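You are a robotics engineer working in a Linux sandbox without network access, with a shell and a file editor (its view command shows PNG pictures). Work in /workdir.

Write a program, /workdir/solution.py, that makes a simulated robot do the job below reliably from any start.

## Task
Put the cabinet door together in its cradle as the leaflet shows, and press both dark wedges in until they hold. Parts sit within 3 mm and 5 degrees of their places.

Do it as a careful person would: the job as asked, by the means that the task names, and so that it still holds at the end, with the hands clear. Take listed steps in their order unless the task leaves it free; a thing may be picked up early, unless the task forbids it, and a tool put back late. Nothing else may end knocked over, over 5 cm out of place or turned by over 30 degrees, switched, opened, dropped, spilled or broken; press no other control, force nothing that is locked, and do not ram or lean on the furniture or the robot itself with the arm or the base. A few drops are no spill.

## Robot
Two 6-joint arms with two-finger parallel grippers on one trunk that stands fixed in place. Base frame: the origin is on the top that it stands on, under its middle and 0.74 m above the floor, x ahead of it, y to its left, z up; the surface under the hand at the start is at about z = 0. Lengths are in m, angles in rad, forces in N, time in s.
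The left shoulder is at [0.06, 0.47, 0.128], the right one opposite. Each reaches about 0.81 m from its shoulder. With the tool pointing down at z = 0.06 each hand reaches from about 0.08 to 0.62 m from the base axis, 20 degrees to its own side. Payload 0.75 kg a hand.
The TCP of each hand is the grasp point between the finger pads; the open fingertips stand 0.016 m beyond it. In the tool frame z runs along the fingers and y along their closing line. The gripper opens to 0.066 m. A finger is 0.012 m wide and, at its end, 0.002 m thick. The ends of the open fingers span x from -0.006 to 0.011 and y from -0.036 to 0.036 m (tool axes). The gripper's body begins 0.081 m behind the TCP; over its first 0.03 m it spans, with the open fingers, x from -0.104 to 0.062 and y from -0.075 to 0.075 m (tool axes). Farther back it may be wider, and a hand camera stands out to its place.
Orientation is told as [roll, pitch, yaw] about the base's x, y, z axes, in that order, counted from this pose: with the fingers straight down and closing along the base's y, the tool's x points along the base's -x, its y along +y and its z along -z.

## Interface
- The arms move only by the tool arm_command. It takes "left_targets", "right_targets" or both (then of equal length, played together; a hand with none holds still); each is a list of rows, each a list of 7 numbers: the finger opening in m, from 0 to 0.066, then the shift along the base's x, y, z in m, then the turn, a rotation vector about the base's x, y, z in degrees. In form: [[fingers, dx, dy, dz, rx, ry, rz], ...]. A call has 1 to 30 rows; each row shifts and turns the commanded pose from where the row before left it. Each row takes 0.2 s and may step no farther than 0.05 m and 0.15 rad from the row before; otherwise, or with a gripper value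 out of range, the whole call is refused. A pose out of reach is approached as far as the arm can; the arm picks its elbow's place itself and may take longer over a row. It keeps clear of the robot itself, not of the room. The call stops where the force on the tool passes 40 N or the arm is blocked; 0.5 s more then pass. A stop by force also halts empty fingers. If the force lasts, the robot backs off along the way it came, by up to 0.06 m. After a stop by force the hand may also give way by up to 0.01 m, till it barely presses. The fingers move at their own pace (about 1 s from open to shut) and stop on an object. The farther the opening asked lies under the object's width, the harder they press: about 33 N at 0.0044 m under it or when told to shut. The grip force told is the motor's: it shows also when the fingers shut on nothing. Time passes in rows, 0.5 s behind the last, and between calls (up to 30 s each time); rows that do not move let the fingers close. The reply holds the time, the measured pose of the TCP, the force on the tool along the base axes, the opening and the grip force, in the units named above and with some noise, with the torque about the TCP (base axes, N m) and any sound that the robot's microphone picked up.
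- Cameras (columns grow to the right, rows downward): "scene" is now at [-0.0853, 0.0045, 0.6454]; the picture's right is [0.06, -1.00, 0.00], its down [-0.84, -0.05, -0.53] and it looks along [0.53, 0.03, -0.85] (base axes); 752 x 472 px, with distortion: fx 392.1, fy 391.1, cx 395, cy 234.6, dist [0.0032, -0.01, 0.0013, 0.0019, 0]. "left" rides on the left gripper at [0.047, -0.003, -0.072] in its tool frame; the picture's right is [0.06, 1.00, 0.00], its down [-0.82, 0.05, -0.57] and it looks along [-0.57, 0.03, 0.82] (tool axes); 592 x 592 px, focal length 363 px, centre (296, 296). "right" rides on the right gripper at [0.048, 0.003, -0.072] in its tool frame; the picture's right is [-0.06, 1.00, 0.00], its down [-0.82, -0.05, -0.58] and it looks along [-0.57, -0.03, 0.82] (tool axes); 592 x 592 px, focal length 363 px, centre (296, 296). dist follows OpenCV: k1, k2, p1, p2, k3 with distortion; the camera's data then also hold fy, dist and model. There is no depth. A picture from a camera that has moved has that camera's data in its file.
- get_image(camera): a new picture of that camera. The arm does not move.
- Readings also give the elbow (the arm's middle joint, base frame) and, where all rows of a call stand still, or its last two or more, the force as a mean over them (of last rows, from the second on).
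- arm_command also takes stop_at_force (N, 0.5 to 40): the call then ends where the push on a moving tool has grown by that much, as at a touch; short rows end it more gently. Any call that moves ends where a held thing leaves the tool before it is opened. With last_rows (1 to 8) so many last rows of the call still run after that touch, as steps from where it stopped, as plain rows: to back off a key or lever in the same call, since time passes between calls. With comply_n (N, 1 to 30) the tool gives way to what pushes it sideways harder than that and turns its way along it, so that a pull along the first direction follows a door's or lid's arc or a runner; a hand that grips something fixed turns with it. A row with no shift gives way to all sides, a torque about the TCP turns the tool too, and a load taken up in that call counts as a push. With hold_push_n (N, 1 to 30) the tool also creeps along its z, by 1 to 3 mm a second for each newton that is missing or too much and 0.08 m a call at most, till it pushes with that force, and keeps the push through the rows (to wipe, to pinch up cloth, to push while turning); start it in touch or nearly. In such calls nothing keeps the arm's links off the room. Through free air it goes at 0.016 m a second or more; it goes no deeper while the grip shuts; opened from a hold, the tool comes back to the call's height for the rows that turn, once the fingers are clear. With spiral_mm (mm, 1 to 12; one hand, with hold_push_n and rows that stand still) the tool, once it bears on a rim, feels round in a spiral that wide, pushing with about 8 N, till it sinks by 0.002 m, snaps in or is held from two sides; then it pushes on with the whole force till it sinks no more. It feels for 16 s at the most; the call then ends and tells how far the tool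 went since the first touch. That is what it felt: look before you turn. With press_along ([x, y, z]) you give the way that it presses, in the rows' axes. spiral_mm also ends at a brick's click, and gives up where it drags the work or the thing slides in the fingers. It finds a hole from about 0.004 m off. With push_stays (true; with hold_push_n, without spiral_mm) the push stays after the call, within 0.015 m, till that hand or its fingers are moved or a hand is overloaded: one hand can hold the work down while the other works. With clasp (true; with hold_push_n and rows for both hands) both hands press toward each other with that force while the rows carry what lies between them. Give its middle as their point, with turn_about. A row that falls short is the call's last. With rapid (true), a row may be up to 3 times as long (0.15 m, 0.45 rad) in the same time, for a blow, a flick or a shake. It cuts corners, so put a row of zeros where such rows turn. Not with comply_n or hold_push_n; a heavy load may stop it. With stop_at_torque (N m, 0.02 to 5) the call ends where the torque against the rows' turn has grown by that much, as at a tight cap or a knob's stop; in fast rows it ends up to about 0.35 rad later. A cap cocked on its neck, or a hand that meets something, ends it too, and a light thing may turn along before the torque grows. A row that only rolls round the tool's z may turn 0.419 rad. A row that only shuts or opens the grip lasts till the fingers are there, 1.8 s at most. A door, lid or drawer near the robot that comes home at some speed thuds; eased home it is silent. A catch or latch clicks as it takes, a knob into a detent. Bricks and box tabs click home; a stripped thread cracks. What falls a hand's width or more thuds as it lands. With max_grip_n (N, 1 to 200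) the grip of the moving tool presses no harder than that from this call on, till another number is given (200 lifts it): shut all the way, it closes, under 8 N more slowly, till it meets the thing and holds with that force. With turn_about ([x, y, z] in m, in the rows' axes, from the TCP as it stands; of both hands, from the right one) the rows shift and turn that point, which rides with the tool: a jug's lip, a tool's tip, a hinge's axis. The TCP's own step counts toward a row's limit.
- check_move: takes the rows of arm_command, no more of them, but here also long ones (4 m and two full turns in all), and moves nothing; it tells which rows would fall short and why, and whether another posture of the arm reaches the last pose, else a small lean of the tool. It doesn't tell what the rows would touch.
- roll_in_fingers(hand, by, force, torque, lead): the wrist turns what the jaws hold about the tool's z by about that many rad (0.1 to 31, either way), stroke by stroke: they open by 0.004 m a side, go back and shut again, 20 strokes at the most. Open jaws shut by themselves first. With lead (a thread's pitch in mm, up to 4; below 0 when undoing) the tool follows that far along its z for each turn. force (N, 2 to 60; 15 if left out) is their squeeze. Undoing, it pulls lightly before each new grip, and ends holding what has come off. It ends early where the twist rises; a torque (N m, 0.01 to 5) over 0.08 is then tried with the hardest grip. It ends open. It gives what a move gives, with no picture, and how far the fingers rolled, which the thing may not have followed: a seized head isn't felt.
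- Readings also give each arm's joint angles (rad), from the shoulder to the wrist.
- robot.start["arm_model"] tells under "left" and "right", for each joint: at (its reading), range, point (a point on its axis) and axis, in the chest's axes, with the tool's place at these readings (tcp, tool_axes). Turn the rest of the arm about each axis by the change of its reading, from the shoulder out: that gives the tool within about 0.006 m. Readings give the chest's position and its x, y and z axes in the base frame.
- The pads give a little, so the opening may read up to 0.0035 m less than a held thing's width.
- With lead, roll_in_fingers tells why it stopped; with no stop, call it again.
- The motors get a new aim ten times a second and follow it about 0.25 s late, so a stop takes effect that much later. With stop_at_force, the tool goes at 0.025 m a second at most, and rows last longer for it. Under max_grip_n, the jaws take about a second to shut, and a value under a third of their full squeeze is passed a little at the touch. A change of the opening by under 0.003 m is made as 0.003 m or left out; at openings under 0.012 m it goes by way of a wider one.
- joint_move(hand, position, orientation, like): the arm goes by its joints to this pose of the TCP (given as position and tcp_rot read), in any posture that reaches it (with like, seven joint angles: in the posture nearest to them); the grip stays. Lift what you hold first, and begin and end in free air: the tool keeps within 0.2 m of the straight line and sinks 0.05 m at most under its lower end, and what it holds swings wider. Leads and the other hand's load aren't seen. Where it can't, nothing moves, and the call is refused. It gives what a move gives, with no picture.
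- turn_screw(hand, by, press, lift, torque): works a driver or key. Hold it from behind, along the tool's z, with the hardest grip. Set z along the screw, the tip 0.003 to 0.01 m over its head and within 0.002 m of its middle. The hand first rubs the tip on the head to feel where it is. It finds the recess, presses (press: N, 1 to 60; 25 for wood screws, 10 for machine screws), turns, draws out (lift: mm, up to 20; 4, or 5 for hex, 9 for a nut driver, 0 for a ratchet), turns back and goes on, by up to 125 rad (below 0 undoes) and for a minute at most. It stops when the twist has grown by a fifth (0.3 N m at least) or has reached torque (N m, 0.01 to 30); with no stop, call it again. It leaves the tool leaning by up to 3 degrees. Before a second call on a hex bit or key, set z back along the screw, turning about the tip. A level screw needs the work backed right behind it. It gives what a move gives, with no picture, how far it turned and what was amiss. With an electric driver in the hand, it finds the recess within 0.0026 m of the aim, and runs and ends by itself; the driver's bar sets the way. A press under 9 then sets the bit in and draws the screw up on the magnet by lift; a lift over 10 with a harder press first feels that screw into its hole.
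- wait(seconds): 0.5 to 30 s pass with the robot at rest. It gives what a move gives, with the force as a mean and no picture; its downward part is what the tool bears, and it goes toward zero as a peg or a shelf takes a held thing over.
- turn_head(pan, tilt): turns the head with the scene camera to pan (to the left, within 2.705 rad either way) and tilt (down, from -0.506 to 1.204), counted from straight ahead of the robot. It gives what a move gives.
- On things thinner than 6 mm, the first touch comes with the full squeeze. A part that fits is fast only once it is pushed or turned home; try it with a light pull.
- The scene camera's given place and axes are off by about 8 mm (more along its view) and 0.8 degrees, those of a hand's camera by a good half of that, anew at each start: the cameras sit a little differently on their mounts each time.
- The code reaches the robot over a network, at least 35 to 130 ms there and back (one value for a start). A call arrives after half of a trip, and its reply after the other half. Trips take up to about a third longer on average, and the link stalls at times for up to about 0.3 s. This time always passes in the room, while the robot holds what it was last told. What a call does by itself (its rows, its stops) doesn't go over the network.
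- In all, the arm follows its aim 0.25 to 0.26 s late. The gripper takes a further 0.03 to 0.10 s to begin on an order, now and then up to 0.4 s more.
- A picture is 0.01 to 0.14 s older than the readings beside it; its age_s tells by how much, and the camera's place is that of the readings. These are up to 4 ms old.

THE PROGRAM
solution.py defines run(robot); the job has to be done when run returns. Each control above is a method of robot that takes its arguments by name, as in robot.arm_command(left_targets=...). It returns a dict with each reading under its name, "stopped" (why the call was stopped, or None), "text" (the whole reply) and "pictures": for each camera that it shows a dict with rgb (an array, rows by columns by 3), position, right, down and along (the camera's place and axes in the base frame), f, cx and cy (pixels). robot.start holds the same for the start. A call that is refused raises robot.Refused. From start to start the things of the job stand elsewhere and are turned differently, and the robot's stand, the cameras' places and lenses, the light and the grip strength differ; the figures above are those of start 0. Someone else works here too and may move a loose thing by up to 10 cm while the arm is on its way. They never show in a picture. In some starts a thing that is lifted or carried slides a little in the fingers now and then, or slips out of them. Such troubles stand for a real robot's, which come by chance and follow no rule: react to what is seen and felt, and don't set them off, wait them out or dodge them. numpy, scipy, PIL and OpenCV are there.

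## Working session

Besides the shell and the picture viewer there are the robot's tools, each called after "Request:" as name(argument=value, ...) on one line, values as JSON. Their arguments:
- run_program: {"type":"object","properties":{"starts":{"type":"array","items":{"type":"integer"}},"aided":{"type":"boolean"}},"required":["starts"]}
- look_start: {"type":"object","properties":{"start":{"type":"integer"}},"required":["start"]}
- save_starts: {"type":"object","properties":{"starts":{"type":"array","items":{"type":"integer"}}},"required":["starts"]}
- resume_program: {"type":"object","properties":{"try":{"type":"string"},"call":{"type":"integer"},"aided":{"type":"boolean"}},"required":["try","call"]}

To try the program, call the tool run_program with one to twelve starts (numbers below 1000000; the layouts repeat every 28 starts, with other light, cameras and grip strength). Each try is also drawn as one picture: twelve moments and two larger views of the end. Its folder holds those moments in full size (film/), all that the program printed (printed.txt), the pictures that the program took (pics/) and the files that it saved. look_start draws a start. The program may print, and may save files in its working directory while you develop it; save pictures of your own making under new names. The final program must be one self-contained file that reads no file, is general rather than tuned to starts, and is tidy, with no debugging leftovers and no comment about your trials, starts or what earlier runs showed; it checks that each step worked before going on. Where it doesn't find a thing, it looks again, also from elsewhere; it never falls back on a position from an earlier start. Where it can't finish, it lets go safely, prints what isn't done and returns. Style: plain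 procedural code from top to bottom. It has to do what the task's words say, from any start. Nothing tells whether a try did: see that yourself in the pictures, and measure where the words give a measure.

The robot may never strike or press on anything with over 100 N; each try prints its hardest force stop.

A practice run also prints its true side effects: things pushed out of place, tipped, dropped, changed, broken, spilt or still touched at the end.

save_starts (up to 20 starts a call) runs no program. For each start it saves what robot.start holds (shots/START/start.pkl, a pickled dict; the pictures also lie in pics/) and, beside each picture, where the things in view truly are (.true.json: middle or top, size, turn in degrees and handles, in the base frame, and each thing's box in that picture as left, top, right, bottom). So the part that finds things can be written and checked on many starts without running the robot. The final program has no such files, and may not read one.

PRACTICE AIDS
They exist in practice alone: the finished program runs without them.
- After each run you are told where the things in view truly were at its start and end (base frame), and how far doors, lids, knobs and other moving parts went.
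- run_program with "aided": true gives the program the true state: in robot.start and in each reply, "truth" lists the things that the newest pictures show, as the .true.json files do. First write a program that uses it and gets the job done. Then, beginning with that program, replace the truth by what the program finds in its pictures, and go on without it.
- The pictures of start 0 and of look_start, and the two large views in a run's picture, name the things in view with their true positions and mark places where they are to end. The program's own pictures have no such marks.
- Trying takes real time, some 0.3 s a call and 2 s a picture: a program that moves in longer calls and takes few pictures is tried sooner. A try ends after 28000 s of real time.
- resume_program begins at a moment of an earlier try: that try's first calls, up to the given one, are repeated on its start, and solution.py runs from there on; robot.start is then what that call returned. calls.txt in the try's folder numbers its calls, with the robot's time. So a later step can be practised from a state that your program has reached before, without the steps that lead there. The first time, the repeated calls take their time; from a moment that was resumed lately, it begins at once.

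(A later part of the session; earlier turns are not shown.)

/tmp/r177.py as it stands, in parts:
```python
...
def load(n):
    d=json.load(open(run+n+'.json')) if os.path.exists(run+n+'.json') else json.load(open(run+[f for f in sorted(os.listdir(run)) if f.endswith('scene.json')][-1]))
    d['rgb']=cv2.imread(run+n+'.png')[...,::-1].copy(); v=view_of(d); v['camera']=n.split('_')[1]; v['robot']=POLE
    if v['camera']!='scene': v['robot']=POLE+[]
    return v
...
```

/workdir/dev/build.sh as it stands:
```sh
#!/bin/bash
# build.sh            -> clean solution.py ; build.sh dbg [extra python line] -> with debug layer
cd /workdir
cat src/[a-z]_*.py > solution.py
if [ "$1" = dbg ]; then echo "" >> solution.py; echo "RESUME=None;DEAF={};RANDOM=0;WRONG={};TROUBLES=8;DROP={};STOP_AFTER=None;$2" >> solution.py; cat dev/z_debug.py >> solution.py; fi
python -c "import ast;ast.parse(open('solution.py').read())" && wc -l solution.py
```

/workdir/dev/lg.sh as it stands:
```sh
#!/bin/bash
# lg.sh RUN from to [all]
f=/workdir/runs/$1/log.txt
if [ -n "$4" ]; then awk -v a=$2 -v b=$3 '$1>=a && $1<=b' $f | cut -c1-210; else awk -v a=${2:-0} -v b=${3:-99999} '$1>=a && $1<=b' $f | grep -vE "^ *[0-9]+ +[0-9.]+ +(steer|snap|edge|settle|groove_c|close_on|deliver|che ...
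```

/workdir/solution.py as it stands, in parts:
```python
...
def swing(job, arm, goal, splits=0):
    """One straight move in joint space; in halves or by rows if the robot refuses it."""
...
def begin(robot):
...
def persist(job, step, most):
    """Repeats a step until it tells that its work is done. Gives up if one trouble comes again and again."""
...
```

```bash
cd /workdir && python - <<'E'
import pickle,numpy as np
np.set_printoptions(precision=2,suppress=True,linewidth=200)
for r,n,h in(('034_start180',209,'left'),('036_start209',828,'right')):
    L=pickle.load(open(f'runs/{r}/log.pkl','rb'));print(r)
    for c in L['calls']:
        if n-4<=c[0]<=n+6: print(c[0],c[1],c[2].get('hand'),np.round(c[2].get('like',[]),2),'->',np.array(c[3][h+'_joint angles']),np.array(c[3][h+'_position']),np.array(c[3][h+'_contact_force']).round(0))
E
cat > dev/e_flip3.py <<'E'

np.set_printoptions(precision=3,suppress=True,linewidth=200)
def run(robot):
    job=begin(robot);arm=job['arms']['left']
    _sw=swing;T=[]
    def sw(job,arm,goal,splits=0):
        try: return _sw(job,arm,goal,splits)
        finally: T.append(round(float(arm['joints'][2]),2))
    globals()['swing']=sw
    for g in ([1.116,.158,.892,0,1.8,1.1],[.35,-.19,1.1,0,1.9,.3]):
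        try: swing(job,arm,np.array(g))
        except RuntimeError as e: print(e)
    print(arm['joints'])
    print(persist(job,find_jig,5),T,job['jig'][:2,3])
E
cat src/[a-z]_*.py dev/e_flip3.py > solution.py
```

```text
034_start180
205 joint_move left [ 0.36 -0.39  0.    1.87 -0.06  1.09 -0.48] -> [ 0.35 -0.39  0.    1.87 -0.05  1.09 -0.47] [0.39 0.36 0.28] [1. 0. 2.]
206 joint_move left [ 0.72 -0.17  0.    2.15 -0.11  0.27 -0.97] -> [ 0.71 -0.16  0.    2.15 -0.12  0.28 -0.94] [0.39 0.19 0.18] [-0.  0.  1.]
207 joint_move left [ 1.07  0.06  0.    2.44 -0.16 -0.54 -1.45] -> [ 1.07  0.06  0.    2.44 -0.16 -0.53 -1.45] [0.26 0.08 0.1 ] [1. 0. 3.]
208 joint_move left [ 1.18 -0.12  0.    2.37 -0.48 -0.86 -1.3 ] -> [ 1.18 -0.1   0.    2.39 -0.47 -0.84 -1.31] [0.17 0.04 0.25] [-0.  0. -2.]
209 joint_move left [ 1.14  0.08  0.    2.41 -0.05 -1.54 -1.29] -> [1.12 0.09 0.   2.4  3.06 1.53 1.85] [0.23 0.08 0.3 ] [0. 0. 1.]
210 joint_move left [ 1.12 -0.03  0.    2.38  2.95  1.54  1.85] -> [ 1.12 -0.01  0.    2.39  2.96  1.54  1.85] [0.21 0.08 0.34] [ 0. -0. -2.]
211 joint_move left [ 0.75 -0.22  0.    2.12  1.98  1.66  1.23] -> [ 0.75 -0.2   0.    2.14  1.98  1.66  1.24] [0.15 0.14 0.41] [-0. -1. -2.]
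212 joint_move left [ 0.37 -0.41  0.    1.86  0.99  1.78  0.62] -> [ 0.38 -0.4   0.    1.87  0.99  1.78  0.62] [0.19 0.24 0.35] [ 0. -1. -2.]
213 joint_move left [ 0.   -0.61  0.    1.59  0.    1.9   0.  ] -> [ 0.   -0.6   0.    1.61  0.    1.9   0.  ] [0.24 0.47 0.37] [ 0. -0. -1.]
214 joint_move right [ 0.98 -0.09  0.    2.29 -0.34 -1.3   0.76] -> [ 0.   -0.6   0.    1.61  0.    1.9   0.  ] [0.24 0.47 0.38] [ 0.  0. -2.]
215 wait None [] -> [ 0.   -0.6   0.    1.61  0.    1.9   0.  ] [0.24 0.47 0.38] [ 1. -1. -2.]
036_start209
825 arm_command None [] -> [ 1.36  0.21  0.    2.06 -0.41  1.36 -0.45] [ 0.19 -0.22  0.05] [ 1.  3. -2.]
826 joint_move right [ 1.15  0.    0.    2.24 -0.24  1.43  0.19] -> [ 1.16  0.02  0.    2.24 -0.24  1.42  0.18] [ 0.18 -0.31  0.07] [ 2.  2. -2.]
827 joint_move right [ 1.05 -0.09  0.    2.33 -0.15  1.46  0.51] -> [ 1.05 -0.07  0.    2.33 -0.16  1.45  0.5 ] [ 0.17 -0.34  0.07] [ 1.  3. -2.]
828 arm_command None [] -> [ 0.98 -0.14  0.    2.4  -0.1   1.47  0.72] [ 0.15 -0.37  0.08] [ 2.  2. -1.]
829 joint_move right [ 0.49 -0.38  0.    1.99 -0.05  1.69  0.36] -> [ 0.49 -0.36  0.    2.01 -0.05  1.68  0.36] [ 0.25 -0.38  0.21] [-0.  0. -1.]
830 joint_move right [ 0.   -0.61  0.    1.59  0.    1.9   0.  ] -> [ 0.   -0.6   0.    1.61  0.    1.9   0.  ] [ 0.24 -0.47  0.37] [-0.  2. -2.]
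831 wait None [] -> [ 0.   -0.6   0.    1.61  0.    1.9   0.  ] [ 0.24 -0.47  0.37] [ 0.  1. -2.]
833 joint_move right [ 0.49 -0.37  0.    1.95 -0.01  1.45 -0.98] -> [ 0.48 -0.37  0.    1.94 -0.01  1.46 -0.98] [ 0.3  -0.35  0.23] [0. 0. 1.]
834 joint_move right [ 0.97 -0.13  0.    2.3  -0.02  1.   -1.96] -> [ 0.96 -0.13  0.    2.29 -0.02  1.01 -1.96] [ 0.21 -0.26  0.07] [0. 1. 2.]
```

Request:
run_program(starts=[218,6], aided=true)

```text
start 218: the program ran to its end; ended at 18 s after 14 calls; force stops 0; side effects: none; picture: runs/043_start218/film.png
truly, at the start (base frame, m): upper stile middle [0.474, -0.108, 0.023], turned 117.0 degrees; end rail middle [0.125, 0.316, 0.01], turned 110.0 degrees; middle rail middle [0.533, 0.206, 0.01], turned -3.0 degrees; end rail middle [0.301, 0.127, 0.073], turned -179.0 degrees; raised panel middle [0.334, -0.4, 0.074], turned -90.0 degrees; raised panel middle [0.398, -0.4, 0.074], turned -90.0 degrees; dark wedge middle [0.25, -0.358, 0.028], turned -90.0 degrees; dark wedge middle [0.25, -0.402, 0.028], turned -90.0 degrees; lower stile middle [0.315, -0.07, 0.035], turned -90.0 degrees; door leaflet middle [0.684, -0.07, 0.133], turned -90.0 degrees
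truly, at the end (base frame, m): upper stile middle [0.474, -0.108, 0.023], turned 117.0 degrees; end rail middle [0.125, 0.316, 0.01], turned 110.0 degrees; middle rail middle [0.533, 0.206, 0.01], turned -3.0 degrees; end rail middle [0.301, 0.127, 0.073], turned -179.0 degrees; raised panel middle [0.334, -0.4, 0.074], turned -90.0 degrees; raised panel middle [0.398, -0.4, 0.074], turned -90.0 degrees; dark wedge middle [0.25, -0.358, 0.028], turned -90.0 degrees; dark wedge middle [0.25, -0.402, 0.028], turned -90.0 degrees
the left arm did not get to its posture
[ 0.608  0.465  0.019 -0.002  2.219  0.574]
True [0.03, 0.02, 0.15, 0.16, 0.4, 0.99, 1.59, 1.59, 1.37, 1.6, 1.59] [ 0.313 -0.078]

start 6: the program ran to its end; ended at 11 s after 9 calls; force stops 0; side effects: none; picture: runs/043_start6/film.png
truly, at the start (base frame, m): upper stile middle [0.164, -0.016, 0.023], turned -86.0 degrees; end rail middle [0.446, 0.212, 0.01], turned 148.0 degrees; middle rail middle [0.279, 0.386, 0.01], turned 71.0 degrees; end rail middle [0.419, 0.056, 0.01], turned -50.0 degrees; raised panel middle [0.284, -0.35, 0.074], turned -90.0 degrees; raised panel middle [0.348, -0.35, 0.074], turned -90.0 degrees; dark wedge middle [0.2, -0.308, 0.028], turned -90.0 degrees; dark wedge middle [0.2, -0.352, 0.028], turned -90.0 degrees; lower stile middle [0.265, -0.02, 0.035], turned -90.0 degrees; door leaflet middle [0.645, -0.035, 0.133], turned -90.0 degrees
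truly, at the end (base frame, m): upper stile middle [0.164, -0.016, 0.023], turned -86.0 degrees; end rail middle [0.446, 0.212, 0.01], turned 148.0 degrees; middle rail middle [0.279, 0.386, 0.01], turned 71.0 degrees; end rail middle [0.419, 0.056, 0.01], turned -50.0 degrees; raised panel middle [0.284, -0.35, 0.074], turned -90.0 degrees; raised panel middle [0.348, -0.35, 0.074], turned -90.0 degrees; dark wedge middle [0.2, -0.308, 0.028], turned -90.0 degrees; dark wedge middle [0.2, -0.352, 0.028], turned -90.0 degrees
[ 0.354 -0.181  1.089 -0.002  1.9    0.302]
True [0.88, 1.09, 1.09, 1.41, 1.59, 1.59] [ 0.263 -0.015]
```

```bash
cd /workdir && export OMP_NUM_THREADS=1 && cat > dev/jmstat.py <<'E'
import pickle,numpy as np,glob,sys
np.set_printoptions(precision=2,suppress=True,linewidth=200)
N=0;neg=[]
for f in sorted(glob.glob('runs/0[23]*/log.pkl')):
    try: L=pickle.load(open(f,'rb'))
    except Exception: continue
    if not isinstance(L,dict) or 'calls' not in L: continue
    for c in L['calls']:
        if c[1]=='joint_move' and 'like' in c[2]:
            N+=1;h=c[2]['hand'];q=np.array(c[3][h+'_joint angles']);l=np.array(c[2]['like'])
            if l[5]<-1.4: neg.append(l)
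            if np.abs(q-l).max()>.3: print(f[5:-8],c[0],h,l,q,c[3]['stopped'])
print(N,len(neg))
E
python dev/jmstat.py | cut -c1-200 | tail -40
```

```text
025_start137 924 right [ 1.44 -0.22  0.    1.91 -0.91  0.96 -0.11] [ 1.37 -0.21  0.    2.   -0.61  0.81 -0.6 ] stopped (right hand): the held thing left the tool; the commanded pose is now the measure
026_start145 446 left [ 0.99 -0.2   0.    1.55 -0.57  1.29 -1.89] [ 1.48  0.01  0.    1.53 -0.85  0.98 -2.83] stopped (right hand): the held thing left the tool; the commanded pose is now the measured
026_start145 609 right [ 0.99  0.42  0.    0.52  0.26  1.54 -0.51] [ 0.63  0.56  0.    0.95  0.46  1.35 -1.03] stopped (right hand): the held thing left the tool; the commanded pose is now the measure
027_start154 777 right [ 1.12 -0.16  0.    0.64  1.58  1.77  0.04] [1.12 0.15 0.   0.03 1.64 1.8  0.38] None
027_start154 778 right [ 1.37 -0.27  0.    0.82  0.53  1.62 -1.23] [ 1.4   0.15  0.    0.03  0.56  2.04 -1.01] None
027_start154 779 right [ 1.24  0.07  0.    0.49  1.03  1.78 -1.31] [ 1.25  0.3   0.    0.03  1.07  1.92 -1.09] None
027_start154 780 right [ 1.16  0.14  0.    0.49  1.28  1.72 -1.35] [ 1.17  0.38  0.    0.02  1.3   1.81 -1.11] None
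027_start154 781 right [ 1.08 -0.    0.    0.95  1.49  1.53 -1.6 ] [ 1.09  0.46  0.    0.02  1.48  1.71 -1.13] None
027_start154 783 right [ 1.13  0.49  0.    0.71  1.94  1.73 -1.42] [ 1.13  0.83  0.    0.04  1.94  1.66 -1.1 ] None
027_start154 784 right [ 1.15  0.67  0.    0.71  2.17  1.71 -1.4 ] [ 1.14  1.01  0.    0.03  2.16  1.58 -1.11] None
027_start154 785 right [ 1.17  0.53  0.    1.4   2.39  1.76 -1.7 ] [ 1.16  1.23  0.    0.03  2.36  1.59 -1.22] None
027_start154 786 right [ 1.1   0.61  0.    0.96  2.32  1.55 -0.2 ] [1.1  1.13 0.   0.03 2.26 1.38 0.15] None
027_start154 787 right [1.05 0.01 0.   1.89 2.27 1.52 0.82] [1.02 1.05 0.   0.03 2.17 1.58 1.33] None
027_start154 789 right [1.01 0.84 0.   0.41 2.13 1.58 0.92] [1.01 1.04 0.   0.04 2.12 1.48 1.1 ] None
027_start154 790 right [0.99 0.64 0.   0.8  2.09 1.57 0.51] [1.   1.04 0.   0.04 2.06 1.45 0.88] None
027_start154 791 right [ 0.96  0.25  0.    1.58  2.    1.56 -0.31] [0.97 1.04 0.   0.04 1.97 1.57 0.6 ] None
027_start154 794 right [0.97 0.63 0.   0.41 1.98 1.56 0.6 ] [0.96 0.87 0.   0.04 1.96 1.5  0.77] None
027_start154 795 right [1.15 0.7  0.   0.83 2.23 1.39 0.86] [1.14 1.12 0.   0.04 2.13 1.26 1.19] None
027_start154 796 right [1.33 0.55 0.   1.64 2.5  1.29 0.95] [1.2  1.25 0.   0.04 1.94 1.27 1.72] None
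027_start154 797 right [1.41 0.7  0.   0.47 0.79 1.4  1.76] [1.4  1.16 0.   0.04 0.93 1.59 1.91] stopped (right hand): the arm was blocked; the commanded pose is now the measured one
027_start154 802 right [1.56 0.54 0.   0.56 0.21 1.46 1.41] [1.56 0.85 0.   0.04 0.22 1.75 1.47] None
027_start154 803 right [ 1.53  0.6   0.    0.68 -0.46  1.5   1.75] [ 1.53  0.94  0.    0.04 -0.46  1.84  1.6 ] None
027_start154 804 right [ 1.7   0.25  0.    0.82 -0.82  1.68  1.59] [ 1.69  0.69  0.    0.04 -0.88  2.02  1.29] None
027_start154 806 right [ 1.12  0.25  0.    0.55 -0.59  1.98  0.86] [ 1.12  0.54  0.    0.02 -0.68  2.21  0.68] None
027_start154 807 right [ 0.56 -0.18  0.    1.07 -0.3   1.94  0.43] [ 0.81  0.46  0.    0.02 -0.6   2.22  0.38] None
027_start159 692 right [ 1.52  0.25  0.    1.15 -0.57  1.66  0.99] [ 1.3   0.56  0.    0.95 -0.03  1.71 -0.14] stopped (right hand): the held thing left the tool; the commanded pose is now the measure
027_start160 127 left [ 1.21  0.19  0.    1.68 -0.33  0.12  0.33] [ 1.3   0.21  0.    1.73 -0.12  0.47  0.12] stopped (left hand): the held thing left the tool; the commanded pose is now the measured 
034_start180 209 left [ 1.14  0.08  0.    2.41 -0.05 -1.54 -1.29] [1.12 0.09 0.   2.4  3.06 1.53 1.85] None
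034_start184 266 left [0.12 0.12 0.   1.49 0.14 1.58 0.41] [0.12 0.21 0.   1.84 0.14 1.58 0.41] stopped (left hand): the held thing left the tool; the commanded pose is now the measured one
034_start185 132 right [ 0.67 -0.44  0.    1.54 -0.05  1.38  0.37] [ 1.34 -0.26  0.    1.5  -0.09  0.87  0.75] stopped (right hand): the held thing left the tool; the commanded pose is now the measure
034_start187 331 left [ 1.43  0.24  0.    0.81  0.08  1.06 -2.17] [ 1.47  0.66  0.    1.01 -0.13  1.72 -0.27] stopped (left hand): the held thing left the tool; the commanded pose is now the measured 
035_start191 831 right [ 1.03 -0.54  0.    1.55  0.21  1.38  2.59] [ 0.93 -0.19  0.    1.5   0.37  1.9   1.38] stopped (right hand): the held thing left the tool; the commanded pose is now the measure
035_start195 149 right [ 0.42 -0.02  0.    1.4   0.11  1.56  1.13] [0.84 0.59 0.   1.21 0.21 1.22 2.26] stopped (right hand): the held thing left the tool; the commanded pose is now the measured one
035_start196 652 left [ 0.51  0.23  0.    0.76 -0.37  1.75 -0.84] [ 0.69  0.64  0.    0.81 -0.22  1.69 -0.94] stopped (left hand): the held thing left the tool; the commanded pose is now the measured 
036_start211 172 left [1.39 0.21 0.   0.93 0.   0.8  0.15] [ 1.24  0.41  0.    1.02  0.16  1.17 -0.12] stopped (left hand): the held thing left the tool; the commanded pose is now the measured one
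038_start218 1 left [ 1.12  0.16  0.    0.89 -0.    1.8   1.11] [1.12 0.65 0.   0.03 0.   2.2  1.11] None
038_start218 5 left [ 0.7   0.23  0.    0.6  -0.06  1.99  0.63] [ 0.72  0.56  0.    0.03 -0.08  2.21  0.63] None
038_start218 6 left [ 0.35 -0.19  0.    1.1  -0.03  1.94  0.31] [ 0.71  0.56  0.    0.03 -0.08  2.21  0.62] None
038_start218 7 left [ 0.72 -0.23  0.    0.89 -0.08  1.82  0.62] [ 0.69  0.25  0.    0.03 -0.11  2.21  0.55] None
30519 125
```

Request:
save_starts(starts=[5000,5001,5002,5003,5004,5005,5006,5007,5008,5009,5010,5011,5012,5013,5014,5015,5016,5017,5018,5019])

```text
shots/5000: start.pkl, pics/000_scene.true.json, pics/000_right.true.json, pics/000_left.true.json
shots/5001: start.pkl, pics/000_scene.true.json, pics/000_right.true.json, pics/000_left.true.json
shots/5002: start.pkl, pics/000_scene.true.json, pics/000_right.true.json, pics/000_left.true.json
shots/5003: start.pkl, pics/000_scene.true.json, pics/000_right.true.json, pics/000_left.true.json
shots/5004: start.pkl, pics/000_scene.true.json, pics/000_right.true.json, pics/000_left.true.json
shots/5005: start.pkl, pics/000_scene.true.json, pics/000_right.true.json, pics/000_left.true.json
shots/5006: start.pkl, pics/000_scene.true.json, pics/000_right.true.json, pics/000_left.true.json
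shots/5007: start.pkl, pics/000_scene.true.json, pics/000_right.true.json, pics/000_left.true.json
shots/5008: start.pkl, pics/000_scene.true.json, pics/000_right.true.json, pics/000_left.true.json
shots/5009: start.pkl, pics/000_scene.true.json, pics/000_right.true.json, pics/000_left.true.json
shots/5010: start.pkl, pics/000_scene.true.json, pics/000_right.true.json, pics/000_left.true.json
shots/5011: start.pkl, pics/000_scene.true.json, pics/000_right.true.json, pics/000_left.true.json
shots/5012: start.pkl, pics/000_scene.true.json, pics/000_right.true.json, pics/000_left.true.json
shots/5013: start.pkl, pics/000_scene.true.json, pics/000_right.true.json, pics/000_left.true.json
shots/5014: start.pkl, pics/000_scene.true.json, pics/000_right.true.json, pics/000_left.true.json
shots/5015: start.pkl, pics/000_scene.true.json, pics/000_right.true.json, pics/000_left.true.json
shots/5016: start.pkl, pics/000_scene.true.json, pics/000_right.true.json, pics/000_left.true.json
shots/5017: start.pkl, pics/000_scene.true.json, pics/000_right.true.json, pics/000_left.true.json
shots/5018: start.pkl, pics/000_scene.true.json, pics/000_right.true.json, pics/000_left.true.json
shots/5019: start.pkl, pics/000_scene.true.json, pics/000_right.true.json, pics/000_left.true.json
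```

Request:
save_starts(starts=[5020,5021,5022,5023,5024,5025,5026,5027,5028,5029,5030,5031,5032,5033,5034,5035,5036,5037,5038,5039])

```text
shots/5020: start.pkl, pics/000_scene.true.json, pics/000_right.true.json, pics/000_left.true.json
shots/5021: start.pkl, pics/000_scene.true.json, pics/000_right.true.json, pics/000_left.true.json
shots/5022: start.pkl, pics/000_scene.true.json, pics/000_right.true.json, pics/000_left.true.json
shots/5023: start.pkl, pics/000_scene.true.json, pics/000_right.true.json, pics/000_left.true.json
shots/5024: start.pkl, pics/000_scene.true.json, pics/000_right.true.json, pics/000_left.true.json
shots/5025: start.pkl, pics/000_scene.true.json, pics/000_right.true.json, pics/000_left.true.json
shots/5026: start.pkl, pics/000_scene.true.json, pics/000_right.true.json, pics/000_left.true.json
shots/5027: start.pkl, pics/000_scene.true.json, pics/000_right.true.json, pics/000_left.true.json
shots/5028: start.pkl, pics/000_scene.true.json, pics/000_right.true.json, pics/000_left.true.json
shots/5029: start.pkl, pics/000_scene.true.json, pics/000_right.true.json, pics/000_left.true.json
shots/5030: start.pkl, pics/000_scene.true.json, pics/000_right.true.json, pics/000_left.true.json
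shots/5031: start.pkl, pics/000_scene.true.json, pics/000_right.true.json, pics/000_left.true.json
shots/5032: start.pkl, pics/000_scene.true.json, pics/000_right.true.json, pics/000_left.true.json
shots/5033: start.pkl, pics/000_scene.true.json, pics/000_right.true.json, pics/000_left.true.json
shots/5034: start.pkl, pics/000_scene.true.json, pics/000_right.true.json, pics/000_left.true.json
shots/5035: start.pkl, pics/000_scene.true.json, pics/000_right.true.json, pics/000_left.true.json
shots/5036: start.pkl, pics/000_scene.true.json, pics/000_right.true.json, pics/000_left.true.json
shots/5037: start.pkl, pics/000_scene.true.json, pics/000_right.true.json, pics/000_left.true.json
shots/5038: start.pkl, pics/000_scene.true.json, pics/000_right.true.json, pics/000_left.true.json
shots/5039: start.pkl, pics/000_scene.true.json, pics/000_right.true.json, pics/000_left.true.json
```

Request:
save_starts(starts=[5040,5041,5042,5043,5044,5045,5046,5047,5048,5049,5050,5051,5052,5053,5054,5055,5056,5057,5058,5059])

```text
shots/5040: start.pkl, pics/000_scene.true.json, pics/000_right.true.json, pics/000_left.true.json
shots/5041: start.pkl, pics/000_scene.true.json, pics/000_right.true.json, pics/000_left.true.json
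shots/5042: start.pkl, pics/000_scene.true.json, pics/000_right.true.json, pics/000_left.true.json
shots/5043: start.pkl, pics/000_scene.true.json, pics/000_right.true.json, pics/000_left.true.json
shots/5044: start.pkl, pics/000_scene.true.json, pics/000_right.true.json, pics/000_left.true.json
shots/5045: start.pkl, pics/000_scene.true.json, pics/000_right.true.json, pics/000_left.true.json
shots/5046: start.pkl, pics/000_scene.true.json, pics/000_right.true.json, pics/000_left.true.json
shots/5047: start.pkl, pics/000_scene.true.json, pics/000_right.true.json, pics/000_left.true.json
shots/5048: start.pkl, pics/000_scene.true.json, pics/000_right.true.json, pics/000_left.true.json
shots/5049: start.pkl, pics/000_scene.true.json, pics/000_right.true.json, pics/000_left.true.json
shots/5050: start.pkl, pics/000_scene.true.json, pics/000_right.true.json, pics/000_left.true.json
shots/5051: start.pkl, pics/000_scene.true.json, pics/000_right.true.json, pics/000_left.true.json
shots/5052: start.pkl, pics/000_scene.true.json, pics/000_right.true.json, pics/000_left.true.json
shots/5053: start.pkl, pics/000_scene.true.json, pics/000_right.true.json, pics/000_left.true.json
shots/5054: start.pkl, pics/000_scene.true.json, pics/000_right.true.json, pics/000_left.true.json
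shots/5055: start.pkl, pics/000_scene.true.json, pics/000_right.true.json, pics/000_left.true.json
shots/5056: start.pkl, pics/000_scene.true.json, pics/000_right.true.json, pics/000_left.true.json
shots/5057: start.pkl, pics/000_scene.true.json, pics/000_right.true.json, pics/000_left.true.json
shots/5058: start.pkl, pics/000_scene.true.json, pics/000_right.true.json, pics/000_left.true.json
shots/5059: start.pkl, pics/000_scene.true.json, pics/000_right.true.json, pics/000_left.true.json
```

```bash
cd /workdir && python - <<'E'
import pickle,numpy as np,glob
np.set_printoptions(precision=3,suppress=True,linewidth=200)
S={int(f.split('/')[1]):pickle.load(open(f,'rb')) for f in glob.glob('shots/*/start.pkl')}
for s in S.values():
    s['b']=[s['pictures'][c]['rgb'].mean() for c in('scene','left','right')];s['f']=[s['pictures'][c]['f'] for c in('scene','left','right')];s['sp']=s['pictures']['scene']['position'];s['sh']=sum((list(s['pictures'][c]['rgb'].shape[:2]) for c in('scene','left','right')),[]);s['pictures']=None
print(len(S))
for k in ('left_joint angles','right_joint angles','left_position','right_position','left_width','chest position','head pan, tilt','b','f','sp','sh'):
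    a=np.array([s[k] for s in S.values()]);print(k,a.min(0),a.max(0))
print(sorted((round(min(s['left_joint angles'][3],s['right_joint angles'][3]),2),n) for n,s in S.items())[:10])
print(sorted((round(s['b'][0]),n) for n,s in S.items())[:5],sorted((round(s['b'][0]),n) for n,s in S.items())[-5:])
E
```

```text
101
left_joint angles [-0.003 -0.342  0.     0.182 -0.003  1.492 -0.007] [1.117 0.869 0.    1.735 0.002 2.122 1.108]
right_joint angles [ 0.026 -0.419  0.     1.152 -0.002  1.609  0.024] [0.908 0.295 0.    1.721 0.003 2.046 0.901]
left_position [0.266 0.001 0.202] [0.397 0.472 0.324]
right_position [ 0.251 -0.463  0.235] [ 0.42  -0.125  0.367]
left_width 0.0659 0.0661
chest position [-0.    -0.     0.128] [0.    0.    0.128]
head pan, tilt [-0.347  0.764] [0.237 1.201]
b [92.001 87.621 93.069] [137.465 143.519 140.968]
f [315.5 363.4 363.4] [418.9 363.4 363.4]
sp [-0.1   -0.025  0.632] [-0.07   0.017  0.665]
sh [472 752 592 592 592 592] [472 752 592 592 592 592]
[(0.18, 218), (0.25, 6), (0.26, 5019), (0.3, 5027), (0.41, 5031), (0.41, 5042), (0.44, 5055), (0.45, 21), (0.46, 5016), (0.47, 10)]
[(92, 5009), (93, 32), (95, 20), (100, 5053), (101, 5059)] [(128, 5037), (129, 5004), (129, 5020), (129, 5038), (137, 35)]
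```

```bash
cd /workdir && rm -rf v/src_044 && cp -r src v/src_044 && dev/build.sh dbg "TROUBLES=30;RANDOM=0"
```

```text
2765 solution.py
```

Request:
run_program(starts=[226,227,228,229,230,231,232,233,234,235,5019,5027])

```text
start 226: the program ran to its end; ended at 1040 s after 893 calls; force stops 0; side effects: none; picture: runs/047_start226/film.png
truly, at the start (base frame, m): upper stile middle [0.195, -0.024, 0.023], turned 69.0 degrees; end rail middle [0.4, 0.162, 0.01], turned 160.0 degrees; middle rail middle [0.472, 0.24, 0.01], turned 9.0 degrees; end rail middle [0.16, 0.282, 0.01], turned 57.0 degrees; raised panel middle [0.334, -0.3, 0.074], turned -90.0 degrees; raised panel middle [0.398, -0.3, 0.074], turned -90.0 degrees; dark wedge middle [0.25, -0.258, 0.028], turned -90.0 degrees; dark wedge middle [0.25, -0.302, 0.028], turned -90.0 degrees; lower stile middle [0.315, 0.03, 0.035], turned -90.0 degrees; door leaflet middle [0.664, -0.02, 0.133], turned -85.0 degrees
truly, at the end (base frame, m): upper stile middle [0.315, 0.03, 0.2], turned -90.0 degrees; end rail middle [0.315, 0.18, 0.117], turned -90.0 degrees; middle rail middle [0.315, 0.03, 0.117], turned 90.0 degrees; end rail middle [0.315, -0.12, 0.117], turned 90.0 degrees; raised panel middle [0.315, -0.045, 0.116], turned -90.0 degrees; raised panel middle [0.315, 0.106, 0.116], turned -90.0 degrees; dark wedge middle [0.315, 0.199, 0.216], turned -90.0 degrees; dark wedge middle [0.315, -0.139, 0.216], turned -89.0 degrees
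The door is together and both wedges hold.
calls 888 clock 1040 real 1236 cpu 139

start 227: the program ran to its end; ended at 905 s after 784 calls; force stops 0; side effects: none; picture: runs/047_start227/film.png
truly, at the start (base frame, m): upper stile middle [0.153, 0.011, 0.023], turned 104.0 degrees; end rail middle [0.428, 0.005, 0.01], turned 103.0 degrees; middle rail middle [0.317, 0.14, 0.032], turned -134.0 degrees; end rail middle [0.392, 0.118, 0.01], turned 46.0 degrees; raised panel middle [0.284, -0.35, 0.074], turned -90.0 degrees; raised panel middle [0.348, -0.35, 0.074], turned -90.0 degrees; dark wedge middle [0.2, -0.308, 0.028], turned -90.0 degrees; dark wedge middle [0.2, -0.352, 0.028], turned -90.0 degrees; lower stile middle [0.265, -0.02, 0.035], turned -90.0 degrees; door leaflet middle [0.629, -0.025, 0.133], turned -89.0 degrees
truly, at the end (base frame, m): upper stile middle [0.264, -0.02, 0.2], turned 90.0 degrees; end rail middle [0.265, 0.13, 0.117], turned -90.0 degrees; middle rail middle [0.265, -0.02, 0.117], turned 90.0 degrees; end rail middle [0.264, -0.17, 0.117], turned 90.0 degrees; raised panel middle [0.264, -0.096, 0.116], turned -90.0 degrees; raised panel middle [0.265, 0.056, 0.116], turned -90.0 degrees; dark wedge middle [0.264, -0.189, 0.216], turned 90.0 degrees; dark wedge middle [0.265, 0.149, 0.216], turned 90.0 degrees
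The door is together and both wedges hold.
calls 781 clock 905 real 1106 cpu 128

start 228: the program ran to its end; ended at 999 s after 868 calls; force stops 0; side effects: none; picture: runs/047_start228/film.png
truly, at the start (base frame, m): upper stile middle [0.179, 0.075, 0.023], turned 84.0 degrees; end rail middle [0.451, 0.088, 0.01], turned 142.0 degrees; middle rail middle [0.439, 0.183, 0.01], turned 137.0 degrees; end rail middle [0.418, 0.121, 0.03], turned -11.0 degrees; raised panel middle [0.334, -0.35, 0.074], turned -90.0 degrees; raised panel middle [0.398, -0.35, 0.074], turned -90.0 degrees; dark wedge middle [0.25, -0.308, 0.028], turned -90.0 degrees; dark wedge middle [0.25, -0.352, 0.028], turned -90.0 degrees; lower stile middle [0.315, -0.02, 0.035], turned -90.0 degrees; door leaflet middle [0.655, -0.042, 0.133], turned -88.0 degrees
truly, at the end (base frame, m): upper stile middle [0.315, -0.02, 0.2], turned 90.0 degrees; end rail middle [0.315, 0.13, 0.117], turned -90.0 degrees; middle rail middle [0.315, -0.02, 0.117], turned 90.0 degrees; end rail middle [0.315, -0.17, 0.117], turned 90.0 degrees; raised panel middle [0.315, -0.096, 0.116], turned -90.0 degrees; raised panel middle [0.315, 0.055, 0.116], turned 90.0 degrees; dark wedge middle [0.315, -0.189, 0.216], turned 91.0 degrees; dark wedge middle [0.315, 0.149, 0.216], turned 91.0 degrees
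The door is together and both wedges hold.
calls 862 clock 999 real 1227 cpu 158

start 229: the program ran to its end; ended at 977 s after 848 calls; force stops 0; side effects: none; picture: runs/047_start229/film.png
truly, at the start (base frame, m): upper stile middle [0.487, -0.116, 0.023], turned 99.0 degrees; end rail middle [0.503, 0.244, 0.01], turned -54.0 degrees; middle rail middle [0.462, 0.276, 0.01], turned -50.0 degrees; end rail middle [0.493, 0.083, 0.01], turned -152.0 degrees; raised panel middle [0.334, -0.3, 0.074], turned -90.0 degrees; raised panel middle [0.398, -0.3, 0.074], turned -90.0 degrees; dark wedge middle [0.25, -0.258, 0.028], turned -90.0 degrees; dark wedge middle [0.25, -0.302, 0.028], turned -90.0 degrees; lower stile middle [0.315, 0.03, 0.035], turned -90.0 degrees; door leaflet middle [0.673, 0.06, 0.133], turned -97.0 degrees
truly, at the end (base frame, m): upper stile middle [0.315, 0.031, 0.2], turned 90.0 degrees; end rail middle [0.315, 0.18, 0.117], turned -90.0 degrees; middle rail middle [0.315, 0.031, 0.117], turned -90.0 degrees; end rail middle [0.315, -0.119, 0.117], turned 90.0 degrees; raised panel middle [0.315, -0.044, 0.116], turned -90.0 degrees; raised panel middle [0.315, 0.106, 0.116], turned -90.0 degrees; dark wedge middle [0.315, 0.2, 0.216], turned -90.0 degrees; dark wedge middle [0.315, -0.138, 0.216], turned 91.0 degrees
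The door is together and both wedges hold.
calls 845 clock 976 real 1252 cpu 135

start 230: the program ran to its end; ended at 1001 s after 920 calls; force stops 0; side effects: none; picture: runs/047_start230/film.png
truly, at the start (base frame, m): upper stile middle [0.164, -0.016, 0.023], turned -86.0 degrees; end rail middle [0.446, 0.212, 0.01], turned 148.0 degrees; middle rail middle [0.279, 0.386, 0.01], turned 71.0 degrees; end rail middle [0.419, 0.056, 0.01], turned -50.0 degrees; raised panel middle [0.284, -0.35, 0.074], turned -90.0 degrees; raised panel middle [0.348, -0.35, 0.074], turned -90.0 degrees; dark wedge middle [0.2, -0.308, 0.028], turned -90.0 degrees; dark wedge middle [0.2, -0.352, 0.028], turned -90.0 degrees; lower stile middle [0.265, -0.02, 0.035], turned -90.0 degrees; door leaflet middle [0.645, -0.035, 0.133], turned -90.0 degrees
truly, at the end (base frame, m): upper stile middle [0.265, -0.021, 0.2], turned -90.0 degrees; end rail middle [0.265, 0.13, 0.117], turned -90.0 degrees; middle rail middle [0.265, -0.02, 0.117], turned 90.0 degrees; end rail middle [0.265, -0.17, 0.117], turned 90.0 degrees; raised panel middle [0.265, -0.095, 0.116], turned -90.0 degrees; raised panel middle [0.265, 0.055, 0.116], turned -90.0 degrees; dark wedge middle [0.265, -0.19, 0.216], turned 92.0 degrees; dark wedge middle [0.265, 0.148, 0.216], turned 91.0 degrees
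Trouble: the rail slipped out of the hand.
Trouble: the wedge slipped out of the hand.
Trouble: the wedge slipped out of the hand.
The door is together and both wedges hold.
calls 913 clock 1001 real 1248 cpu 145

start 231: the program ran to its end; ended at 963 s after 851 calls; force stops 0; side effects: none; picture: runs/047_start231/film.png
truly, at the start (base frame, m): upper stile middle [0.088, 0.009, 0.023], turned -85.0 degrees; end rail middle [0.444, 0.182, 0.01], turned -65.0 degrees; middle rail middle [0.253, 0.361, 0.01], turned -84.0 degrees; end rail middle [0.336, 0.23, 0.01], turned 89.0 degrees; raised panel middle [0.234, -0.35, 0.074], turned -90.0 degrees; raised panel middle [0.298, -0.35, 0.074], turned -90.0 degrees; dark wedge middle [0.15, -0.308, 0.028], turned -90.0 degrees; dark wedge middle [0.15, -0.352, 0.028], turned -90.0 degrees; lower stile middle [0.215, -0.02, 0.035], turned -90.0 degrees; door leaflet middle [0.527, -0.146, 0.133], turned -73.0 degrees; oak bending strip middle [0.78, 0.1, 0.124], turned 91.0 degrees
truly, at the end (base frame, m): upper stile middle [0.215, -0.02, 0.2], turned -90.0 degrees; end rail middle [0.215, 0.13, 0.117], turned -90.0 degrees; middle rail middle [0.215, -0.02, 0.117], turned -90.0 degrees; end rail middle [0.215, -0.17, 0.117], turned 90.0 degrees; raised panel middle [0.215, -0.094, 0.116], turned 90.0 degrees; raised panel middle [0.215, 0.056, 0.116], turned -90.0 degrees; dark wedge middle [0.216, -0.189, 0.216], turned 90.0 degrees; dark wedge middle [0.215, 0.149, 0.216], turned 89.0 degrees
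Trouble: the wedge slipped out of the hand.
The door is together and both wedges hold.
calls 841 clock 963 real 1164 cpu 134

start 232: the program ran to its end; ended at 1045 s after 956 calls; force stops 0; side effects: none; picture: runs/047_start232/film.png
truly, at the start (base frame, m): upper stile middle [0.375, -0.099, 0.023], turned -103.0 degrees; end rail middle [0.039, 0.219, 0.01], turned 126.0 degrees; middle rail middle [0.394, 0.434, 0.01], turned 105.0 degrees; end rail middle [0.401, 0.211, 0.01], turned -148.0 degrees; raised panel middle [0.234, -0.3, 0.074], turned -90.0 degrees; raised panel middle [0.298, -0.3, 0.074], turned -90.0 degrees; dark wedge middle [0.15, -0.258, 0.028], turned -90.0 degrees; dark wedge middle [0.15, -0.302, 0.028], turned -90.0 degrees; lower stile middle [0.215, 0.03, 0.035], turned -90.0 degrees; door leaflet middle [0.586, 0.042, 0.133], turned -90.0 degrees
truly, at the end (base frame, m): upper stile middle [0.215, 0.03, 0.2], turned -90.0 degrees; end rail middle [0.215, 0.18, 0.117], turned -90.0 degrees; middle rail middle [0.215, 0.03, 0.117], turned -90.0 degrees; end rail middle [0.215, -0.12, 0.117], turned 90.0 degrees; raised panel middle [0.215, 0.105, 0.116], turned -90.0 degrees; raised panel middle [0.215, -0.046, 0.116], turned 90.0 degrees; dark wedge middle [0.215, 0.199, 0.216], turned -91.0 degrees; dark wedge middle [0.215, -0.139, 0.216], turned 89.0 degrees
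Trouble: the panel slipped out of the hand.
The door is together and both wedges hold.
calls 949 clock 1044 real 1247 cpu 146

start 233: the program ran to its end; ended at 1049 s after 890 calls; force stops 0; side effects: none; picture: runs/047_start233/film.png
truly, at the start (base frame, m): upper stile middle [0.172, 0.078, 0.023], turned -117.0 degrees; end rail middle [0.569, 0.335, 0.01], turned 67.0 degrees; middle rail middle [0.427, 0.043, 0.023], turned -105.0 degrees; end rail middle [0.467, 0.208, 0.01], turned 29.0 degrees; raised panel middle [0.334, -0.3, 0.074], turned -90.0 degrees; raised panel middle [0.398, -0.3, 0.074], turned -90.0 degrees; dark wedge middle [0.25, -0.258, 0.028], turned -90.0 degrees; dark wedge middle [0.25, -0.302, 0.028], turned -90.0 degrees; lower stile middle [0.315, 0.03, 0.035], turned -90.0 degrees; door leaflet middle [0.568, -0.107, 0.133], turned -87.0 degrees
truly, at the end (base frame, m): upper stile middle [0.315, 0.03, 0.2], turned 90.0 degrees; end rail middle [0.315, 0.18, 0.117], turned -90.0 degrees; middle rail middle [0.315, 0.03, 0.117], turned -90.0 degrees; end rail middle [0.315, -0.12, 0.117], turned 90.0 degrees; raised panel middle [0.315, -0.045, 0.116], turned -90.0 degrees; raised panel middle [0.315, 0.106, 0.116], turned -90.0 degrees; dark wedge middle [0.315, 0.2, 0.216], turned -90.0 degrees; dark wedge middle [0.315, -0.139, 0.216], turned -89.0 degrees
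Trouble: the upper stile slipped out of the hand.
The door is together and both wedges hold.
calls 884 clock 1049 real 1236 cpu 144

start 234: the program ran to its end; ended at 1088 s after 961 calls; force stops 0; side effects: none; picture: runs/047_start234/film.png
truly, at the start (base frame, m): upper stile middle [0.133, 0.105, 0.023], turned -95.0 degrees; end rail middle [0.405, 0.165, 0.023], turned -44.0 degrees; middle rail middle [0.415, 0.284, 0.01], turned 152.0 degrees; end rail middle [0.392, 0.097, 0.01], turned 48.0 degrees; raised panel middle [0.234, -0.3, 0.074], turned -90.0 degrees; raised panel middle [0.298, -0.3, 0.074], turned -90.0 degrees; dark wedge middle [0.15, -0.258, 0.028], turned -90.0 degrees; dark wedge middle [0.15, -0.302, 0.028], turned -90.0 degrees; lower stile middle [0.215, 0.03, 0.035], turned -90.0 degrees; door leaflet middle [0.584, 0.03, 0.133], turned -90.0 degrees
truly, at the end (base frame, m): upper stile middle [0.215, 0.031, 0.2], turned -90.0 degrees; end rail middle [0.215, 0.181, 0.117], turned -90.0 degrees; middle rail middle [0.215, 0.031, 0.117], turned 90.0 degrees; end rail middle [0.215, -0.119, 0.117], turned 90.0 degrees; raised panel middle [0.215, -0.044, 0.116], turned -90.0 degrees; raised panel middle [0.215, 0.106, 0.116], turned 90.0 degrees; dark wedge middle [0.215, 0.2, 0.216], turned 90.0 degrees; dark wedge middle [0.215, -0.138, 0.216], turned 90.0 degrees
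Trouble: the rail slipped out of the hand.
The door is together and both wedges hold.
calls 957 clock 1088 real 1334 cpu 164

start 235: the program ran to its end; ended at 990 s after 916 calls; force stops 0; side effects: none; picture: runs/047_start235/film.png
truly, at the start (base frame, m): upper stile middle [0.174, 0.004, 0.023], turned 103.0 degrees; end rail middle [0.479, 0.112, 0.01], turned -89.0 degrees; middle rail middle [0.558, 0.389, 0.01], turned 25.0 degrees; end rail middle [0.475, 0.397, 0.01], turned 177.0 degrees; raised panel middle [0.334, -0.3, 0.074], turned -90.0 degrees; raised panel middle [0.398, -0.3, 0.074], turned -90.0 degrees; dark wedge middle [0.25, -0.258, 0.028], turned -90.0 degrees; dark wedge middle [0.25, -0.302, 0.028], turned -90.0 degrees; lower stile middle [0.315, 0.03, 0.035], turned -90.0 degrees; door leaflet middle [0.686, 0.035, 0.133], turned -90.0 degrees
truly, at the end (base frame, m): upper stile middle [0.315, 0.03, 0.2], turned -90.0 degrees; end rail middle [0.315, -0.12, 0.117], turned 90.0 degrees; middle rail middle [0.315, 0.03, 0.117], turned -90.0 degrees; end rail middle [0.315, 0.18, 0.117], turned -90.0 degrees; raised panel middle [0.315, -0.045, 0.116], turned -90.0 degrees; raised panel middle [0.315, 0.105, 0.116], turned 90.0 degrees; dark wedge middle [0.315, 0.199, 0.216], turned -90.0 degrees; dark wedge middle [0.315, -0.139, 0.216], turned -89.0 degrees
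The door is together and both wedges hold.
calls 905 clock 989 real 1247 cpu 138

start 5019: the program ran to its end; ended at 857 s after 787 calls; force stops 0; side effects: none; picture: runs/047_start5019/film.png
truly, at the start (base frame, m): upper stile middle [0.088, 0.009, 0.023], turned -85.0 degrees; end rail middle [0.444, 0.182, 0.01], turned -65.0 degrees; middle rail middle [0.253, 0.361, 0.01], turned -83.0 degrees; end rail middle [0.336, 0.23, 0.01], turned 89.0 degrees; raised panel middle [0.234, -0.35, 0.074], turned -90.0 degrees; raised panel middle [0.298, -0.35, 0.074], turned -90.0 degrees; dark wedge middle [0.15, -0.308, 0.028], turned -90.0 degrees; dark wedge middle [0.15, -0.352, 0.028], turned -90.0 degrees; lower stile middle [0.215, -0.02, 0.035], turned -90.0 degrees; door leaflet middle [0.527, -0.146, 0.133], turned -73.0 degrees; oak bending strip middle [0.78, 0.1, 0.124], turned 91.0 degrees
truly, at the end (base frame, m): upper stile middle [0.215, -0.019, 0.2], turned -90.0 degrees; end rail middle [0.215, -0.169, 0.117], turned 90.0 degrees; middle rail middle [0.215, -0.019, 0.117], turned -90.0 degrees; end rail middle [0.215, 0.131, 0.117], turned -90.0 degrees; raised panel middle [0.215, -0.094, 0.116], turned 90.0 degrees; raised panel middle [0.215, 0.056, 0.116], turned -90.0 degrees; dark wedge middle [0.215, -0.188, 0.216], turned 89.0 degrees; dark wedge middle [0.215, 0.15, 0.216], turned 90.0 degrees
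Trouble: the left arm can't follow a straight line here.
The door is together and both wedges hold.
calls 785 clock 857 real 1123 cpu 129

start 5027: the program ran to its end; ended at 940 s after 839 calls; force stops 0; side effects: none; picture: runs/047_start5027/film.png
truly, at the start (base frame, m): upper stile middle [0.156, 0.102, 0.023], turned -93.0 degrees; end rail middle [0.32, 0.458, 0.01], turned -139.0 degrees; middle rail middle [0.246, 0.08, 0.01], turned 171.0 degrees; end rail middle [0.588, 0.292, 0.023], turned -119.0 degrees; raised panel middle [0.334, -0.3, 0.074], turned -90.0 degrees; raised panel middle [0.398, -0.3, 0.074], turned -90.0 degrees; dark wedge middle [0.25, -0.258, 0.028], turned -90.0 degrees; dark wedge middle [0.25, -0.302, 0.028], turned -90.0 degrees; lower stile middle [0.315, 0.03, 0.035], turned -90.0 degrees; door leaflet middle [0.594, -0.099, 0.133], turned -77.0 degrees
truly, at the end (base frame, m): upper stile middle [0.315, 0.03, 0.2], turned -90.0 degrees; end rail middle [0.315, -0.12, 0.117], turned 90.0 degrees; middle rail middle [0.315, 0.03, 0.117], turned -90.0 degrees; end rail middle [0.315, 0.181, 0.117], turned -90.0 degrees; raised panel middle [0.315, -0.044, 0.116], turned -90.0 degrees; raised panel middle [0.315, 0.105, 0.116], turned 90.0 degrees; dark wedge middle [0.315, 0.199, 0.216], turned -89.0 degrees; dark wedge middle [0.315, -0.139, 0.216], turned -90.0 degrees
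The door is together and both wedges hold.
calls 833 clock 940 real 1137 cpu 133
```

```bash
cd /workdir && grep -n TROUBLE runs/047_start5019/log.txt; n=$(grep TROUBLE runs/047_start5019/log.txt | head -1 | awk '{print $1}'); dev/lg.sh 047_start5019 $((n-22)) $((n+25)) a
```

```text
106: 121  162.6  TROUBLE the left arm can't follow a straight line here
 100  143.9    snap left s0.00 n0 [0.0 0.0 0.0|0.0 0.0 0.0] UNFIT
 102  145.0    snap scene s0.93 n104 [-0.0 -0.0 -0.1|-0.0 0.0 0.0] 
 102  145.0    refit rail 1 1 100:s0.91 w0.74 n30 98:s0.85 w0.66 n121 moved [0.6 -0.1 -0.5|-0.4 -0.1 1.2] seat [0.1 -0.2 52.9|0.1 -0.2 1.1]
 102  145.0    settle 
 103  146.7     edge [[-0.5, -0.0, 4.9]] -> [[0.4, 0.3, -1.5]] F [-0.  1. -1.]
 104  147.7     edge [[0.4, 0.3, -1.5]] -> [[0.5, 0.1, -1.7]] F [ 2. -2. -0.]
 105  148.7     edge [[0.5, 0.1, -1.7]] -> [[-0.7, -0.4, -1.7]] F [ 2. -2. -1.]
 106  149.6     edge [[-0.7, -0.4, -1.7]] -> [[0.1, -0.8, 0.8]] F [ 4. -3. -0.]
 107  150.6     edge [[0.1, -0.8, 0.8]] -> [[0.1, -0.2, 0.7]] F [ 0. -1. -1.]
 107  150.6     -> 0.3
 109  151.6    snap right s0.96 n209 [-0.0 0.3 -0.1|-0.1 0.1 -0.0] 
 110  151.6    snap scene s0.89 n104 [0.0 -0.0 -0.1|0.0 -0.0 0.0] 
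 110  151.6    refit rail 1 1 109:s0.88 w0.72 n113 moved [0.3 0.7 0.1|0.1 0.1 0.2] seat [0.6 -1.0 48.6|0.1 0.4 0.3]
 110  151.6    lower 
 111  153.4     edge [[0.1, 0.8, 5.0]] -> [[-0.8, 1.5, -1.5]] F [-0.  1.  0.]
 112  154.3     edge [[-0.8, 1.5, 5.0]] -> [[1.0, 0.1, 0.6]] F [-1. -1. -0.]
 113  155.3     edge [[1.0, 0.1, 5.0]] -> [[0.3, 0.3, 0.1]] F [1. 1. 2.]
 114  156.3     edge [[0.3, 0.3, 5.0]] -> [[0.1, 0.4, -0.1]] F [ 3. -3. -1.]
 115  157.2     edge [[0.1, 0.4, 10.0]] -> [[0.5, 0.2, 1.4]] F [ 2. -2. -0.]
 116  158.2     edge [[0.5, 0.2, 10.0]] -> [[-0.9, 0.3, -2.4]] F [-1.  1.  0.]
 117  159.2     edge [[-0.9, 0.3, 8.6]] -> [[-0.3, 0.3, 2.5]] F [0. 4. 6.]
 119  160.2    snap right s0.92 n200 [0.2 0.3 0.0|-0.1 0.0 0.0] 
 120  160.2    snap scene s0.90 n100 [-0.0 -0.0 -0.0|-0.0 -0.0 0.0] 
 120  160.2    refit rail 1 1 119:s0.89 w0.64 n92 moved [0.2 -0.5 -0.3|0.8 -1.2 -0.9] seat [-0.8 1.5 0.2|-1.4 0.7 -1.3]
 120  160.2    lower 
 121  162.6  TROUBLE the left arm can't follow a straight line here
 129  177.0  snap scene s0.95 n243 [0.0 0.0 0.0|0.0 -0.0 -0.0] 
 129  177.0  take_one ['rail 2', 'rail 3']
 129  177.0   pick rail 3 left cly ap[ 0.9  0.  -0.5] pin[ 0  0 32] cost 0.9
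 134  187.2    snap scene s0.94 n243 [0.0 0.0 0.0|0.0 -0.0 -0.0] 
 135  187.2    snap left s0.00 n0 [0.0 0.0 0.0|0.0 0.0 0.0] UNFIT
 135  187.2    refit rail 3 1 134:s0.00 w0.00 n0 135:s0.94 w0.67 n106 moved [-0.7 -0.6 0.2|-0.2 0.6 0.1] [452.56 168.02   9.68]
 135  187.2    close_on 
 135  187.2     settle 
 136  188.7      steer l [6.4 3.4 -10.9|-0.2 0.5 0.6] miss [-0.5 1.1 -0.9|-0.1 0.1 0.0] F [ 0. -0.  2.]
 137  189.6      edge [[-0.5, 1.0, -0.9]] -> [[-0.7, 3.0, -2.0]] F [-1.  1.  1.]
 137  189.6      -> 3.7
 138  190.4     steer l [5.2 -0.9 -6.7|-0.5 0.1 -0.3] miss [0.5 -0.1 -0.2|0.1 -0.1 -0.2] F [-3.  3.  0.]
 139  191.2     steer l [4.0 2.1 -8.5|-0.1 0.1 0.2] miss [1.1 0.1 -0.2|-0.2 -0.1 -0.1] F [ 0. -2.  0.]
 140  191.9     steer l [3.4 1.8 -8.5|0.2 0.1 0.1] miss [-1.6 0.6 0.1|0.4 0.2 0.0] F [-5.  3.  6.]
 140  191.9     settle 
 141  192.9      edge [[-1.6, 0.7, 0.1]] -> [[-1.4, 0.3, 0.1]] F [-4.  1.  7.]
 142  193.8      edge [[-1.4, 0.3, 0.1]] -> [[-1.3, 0.3, 0.1]] F [-6.  0.  8.]
 143  194.8      edge [[-1.3, 0.3, 0.1]] -> [[-1.3, 0.3, 0.1]] F [-5.  0.  8.]
 143  194.8      -> 1.4
 145  197.5     -> width 0.0444
 146  199.5    steer l [0.0 0.0 65.0|0.0 0.0 0.0] miss [-0.2 2.5 -3.2|0.7 0.5 0.3] F [-1. -1. -3.]
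```

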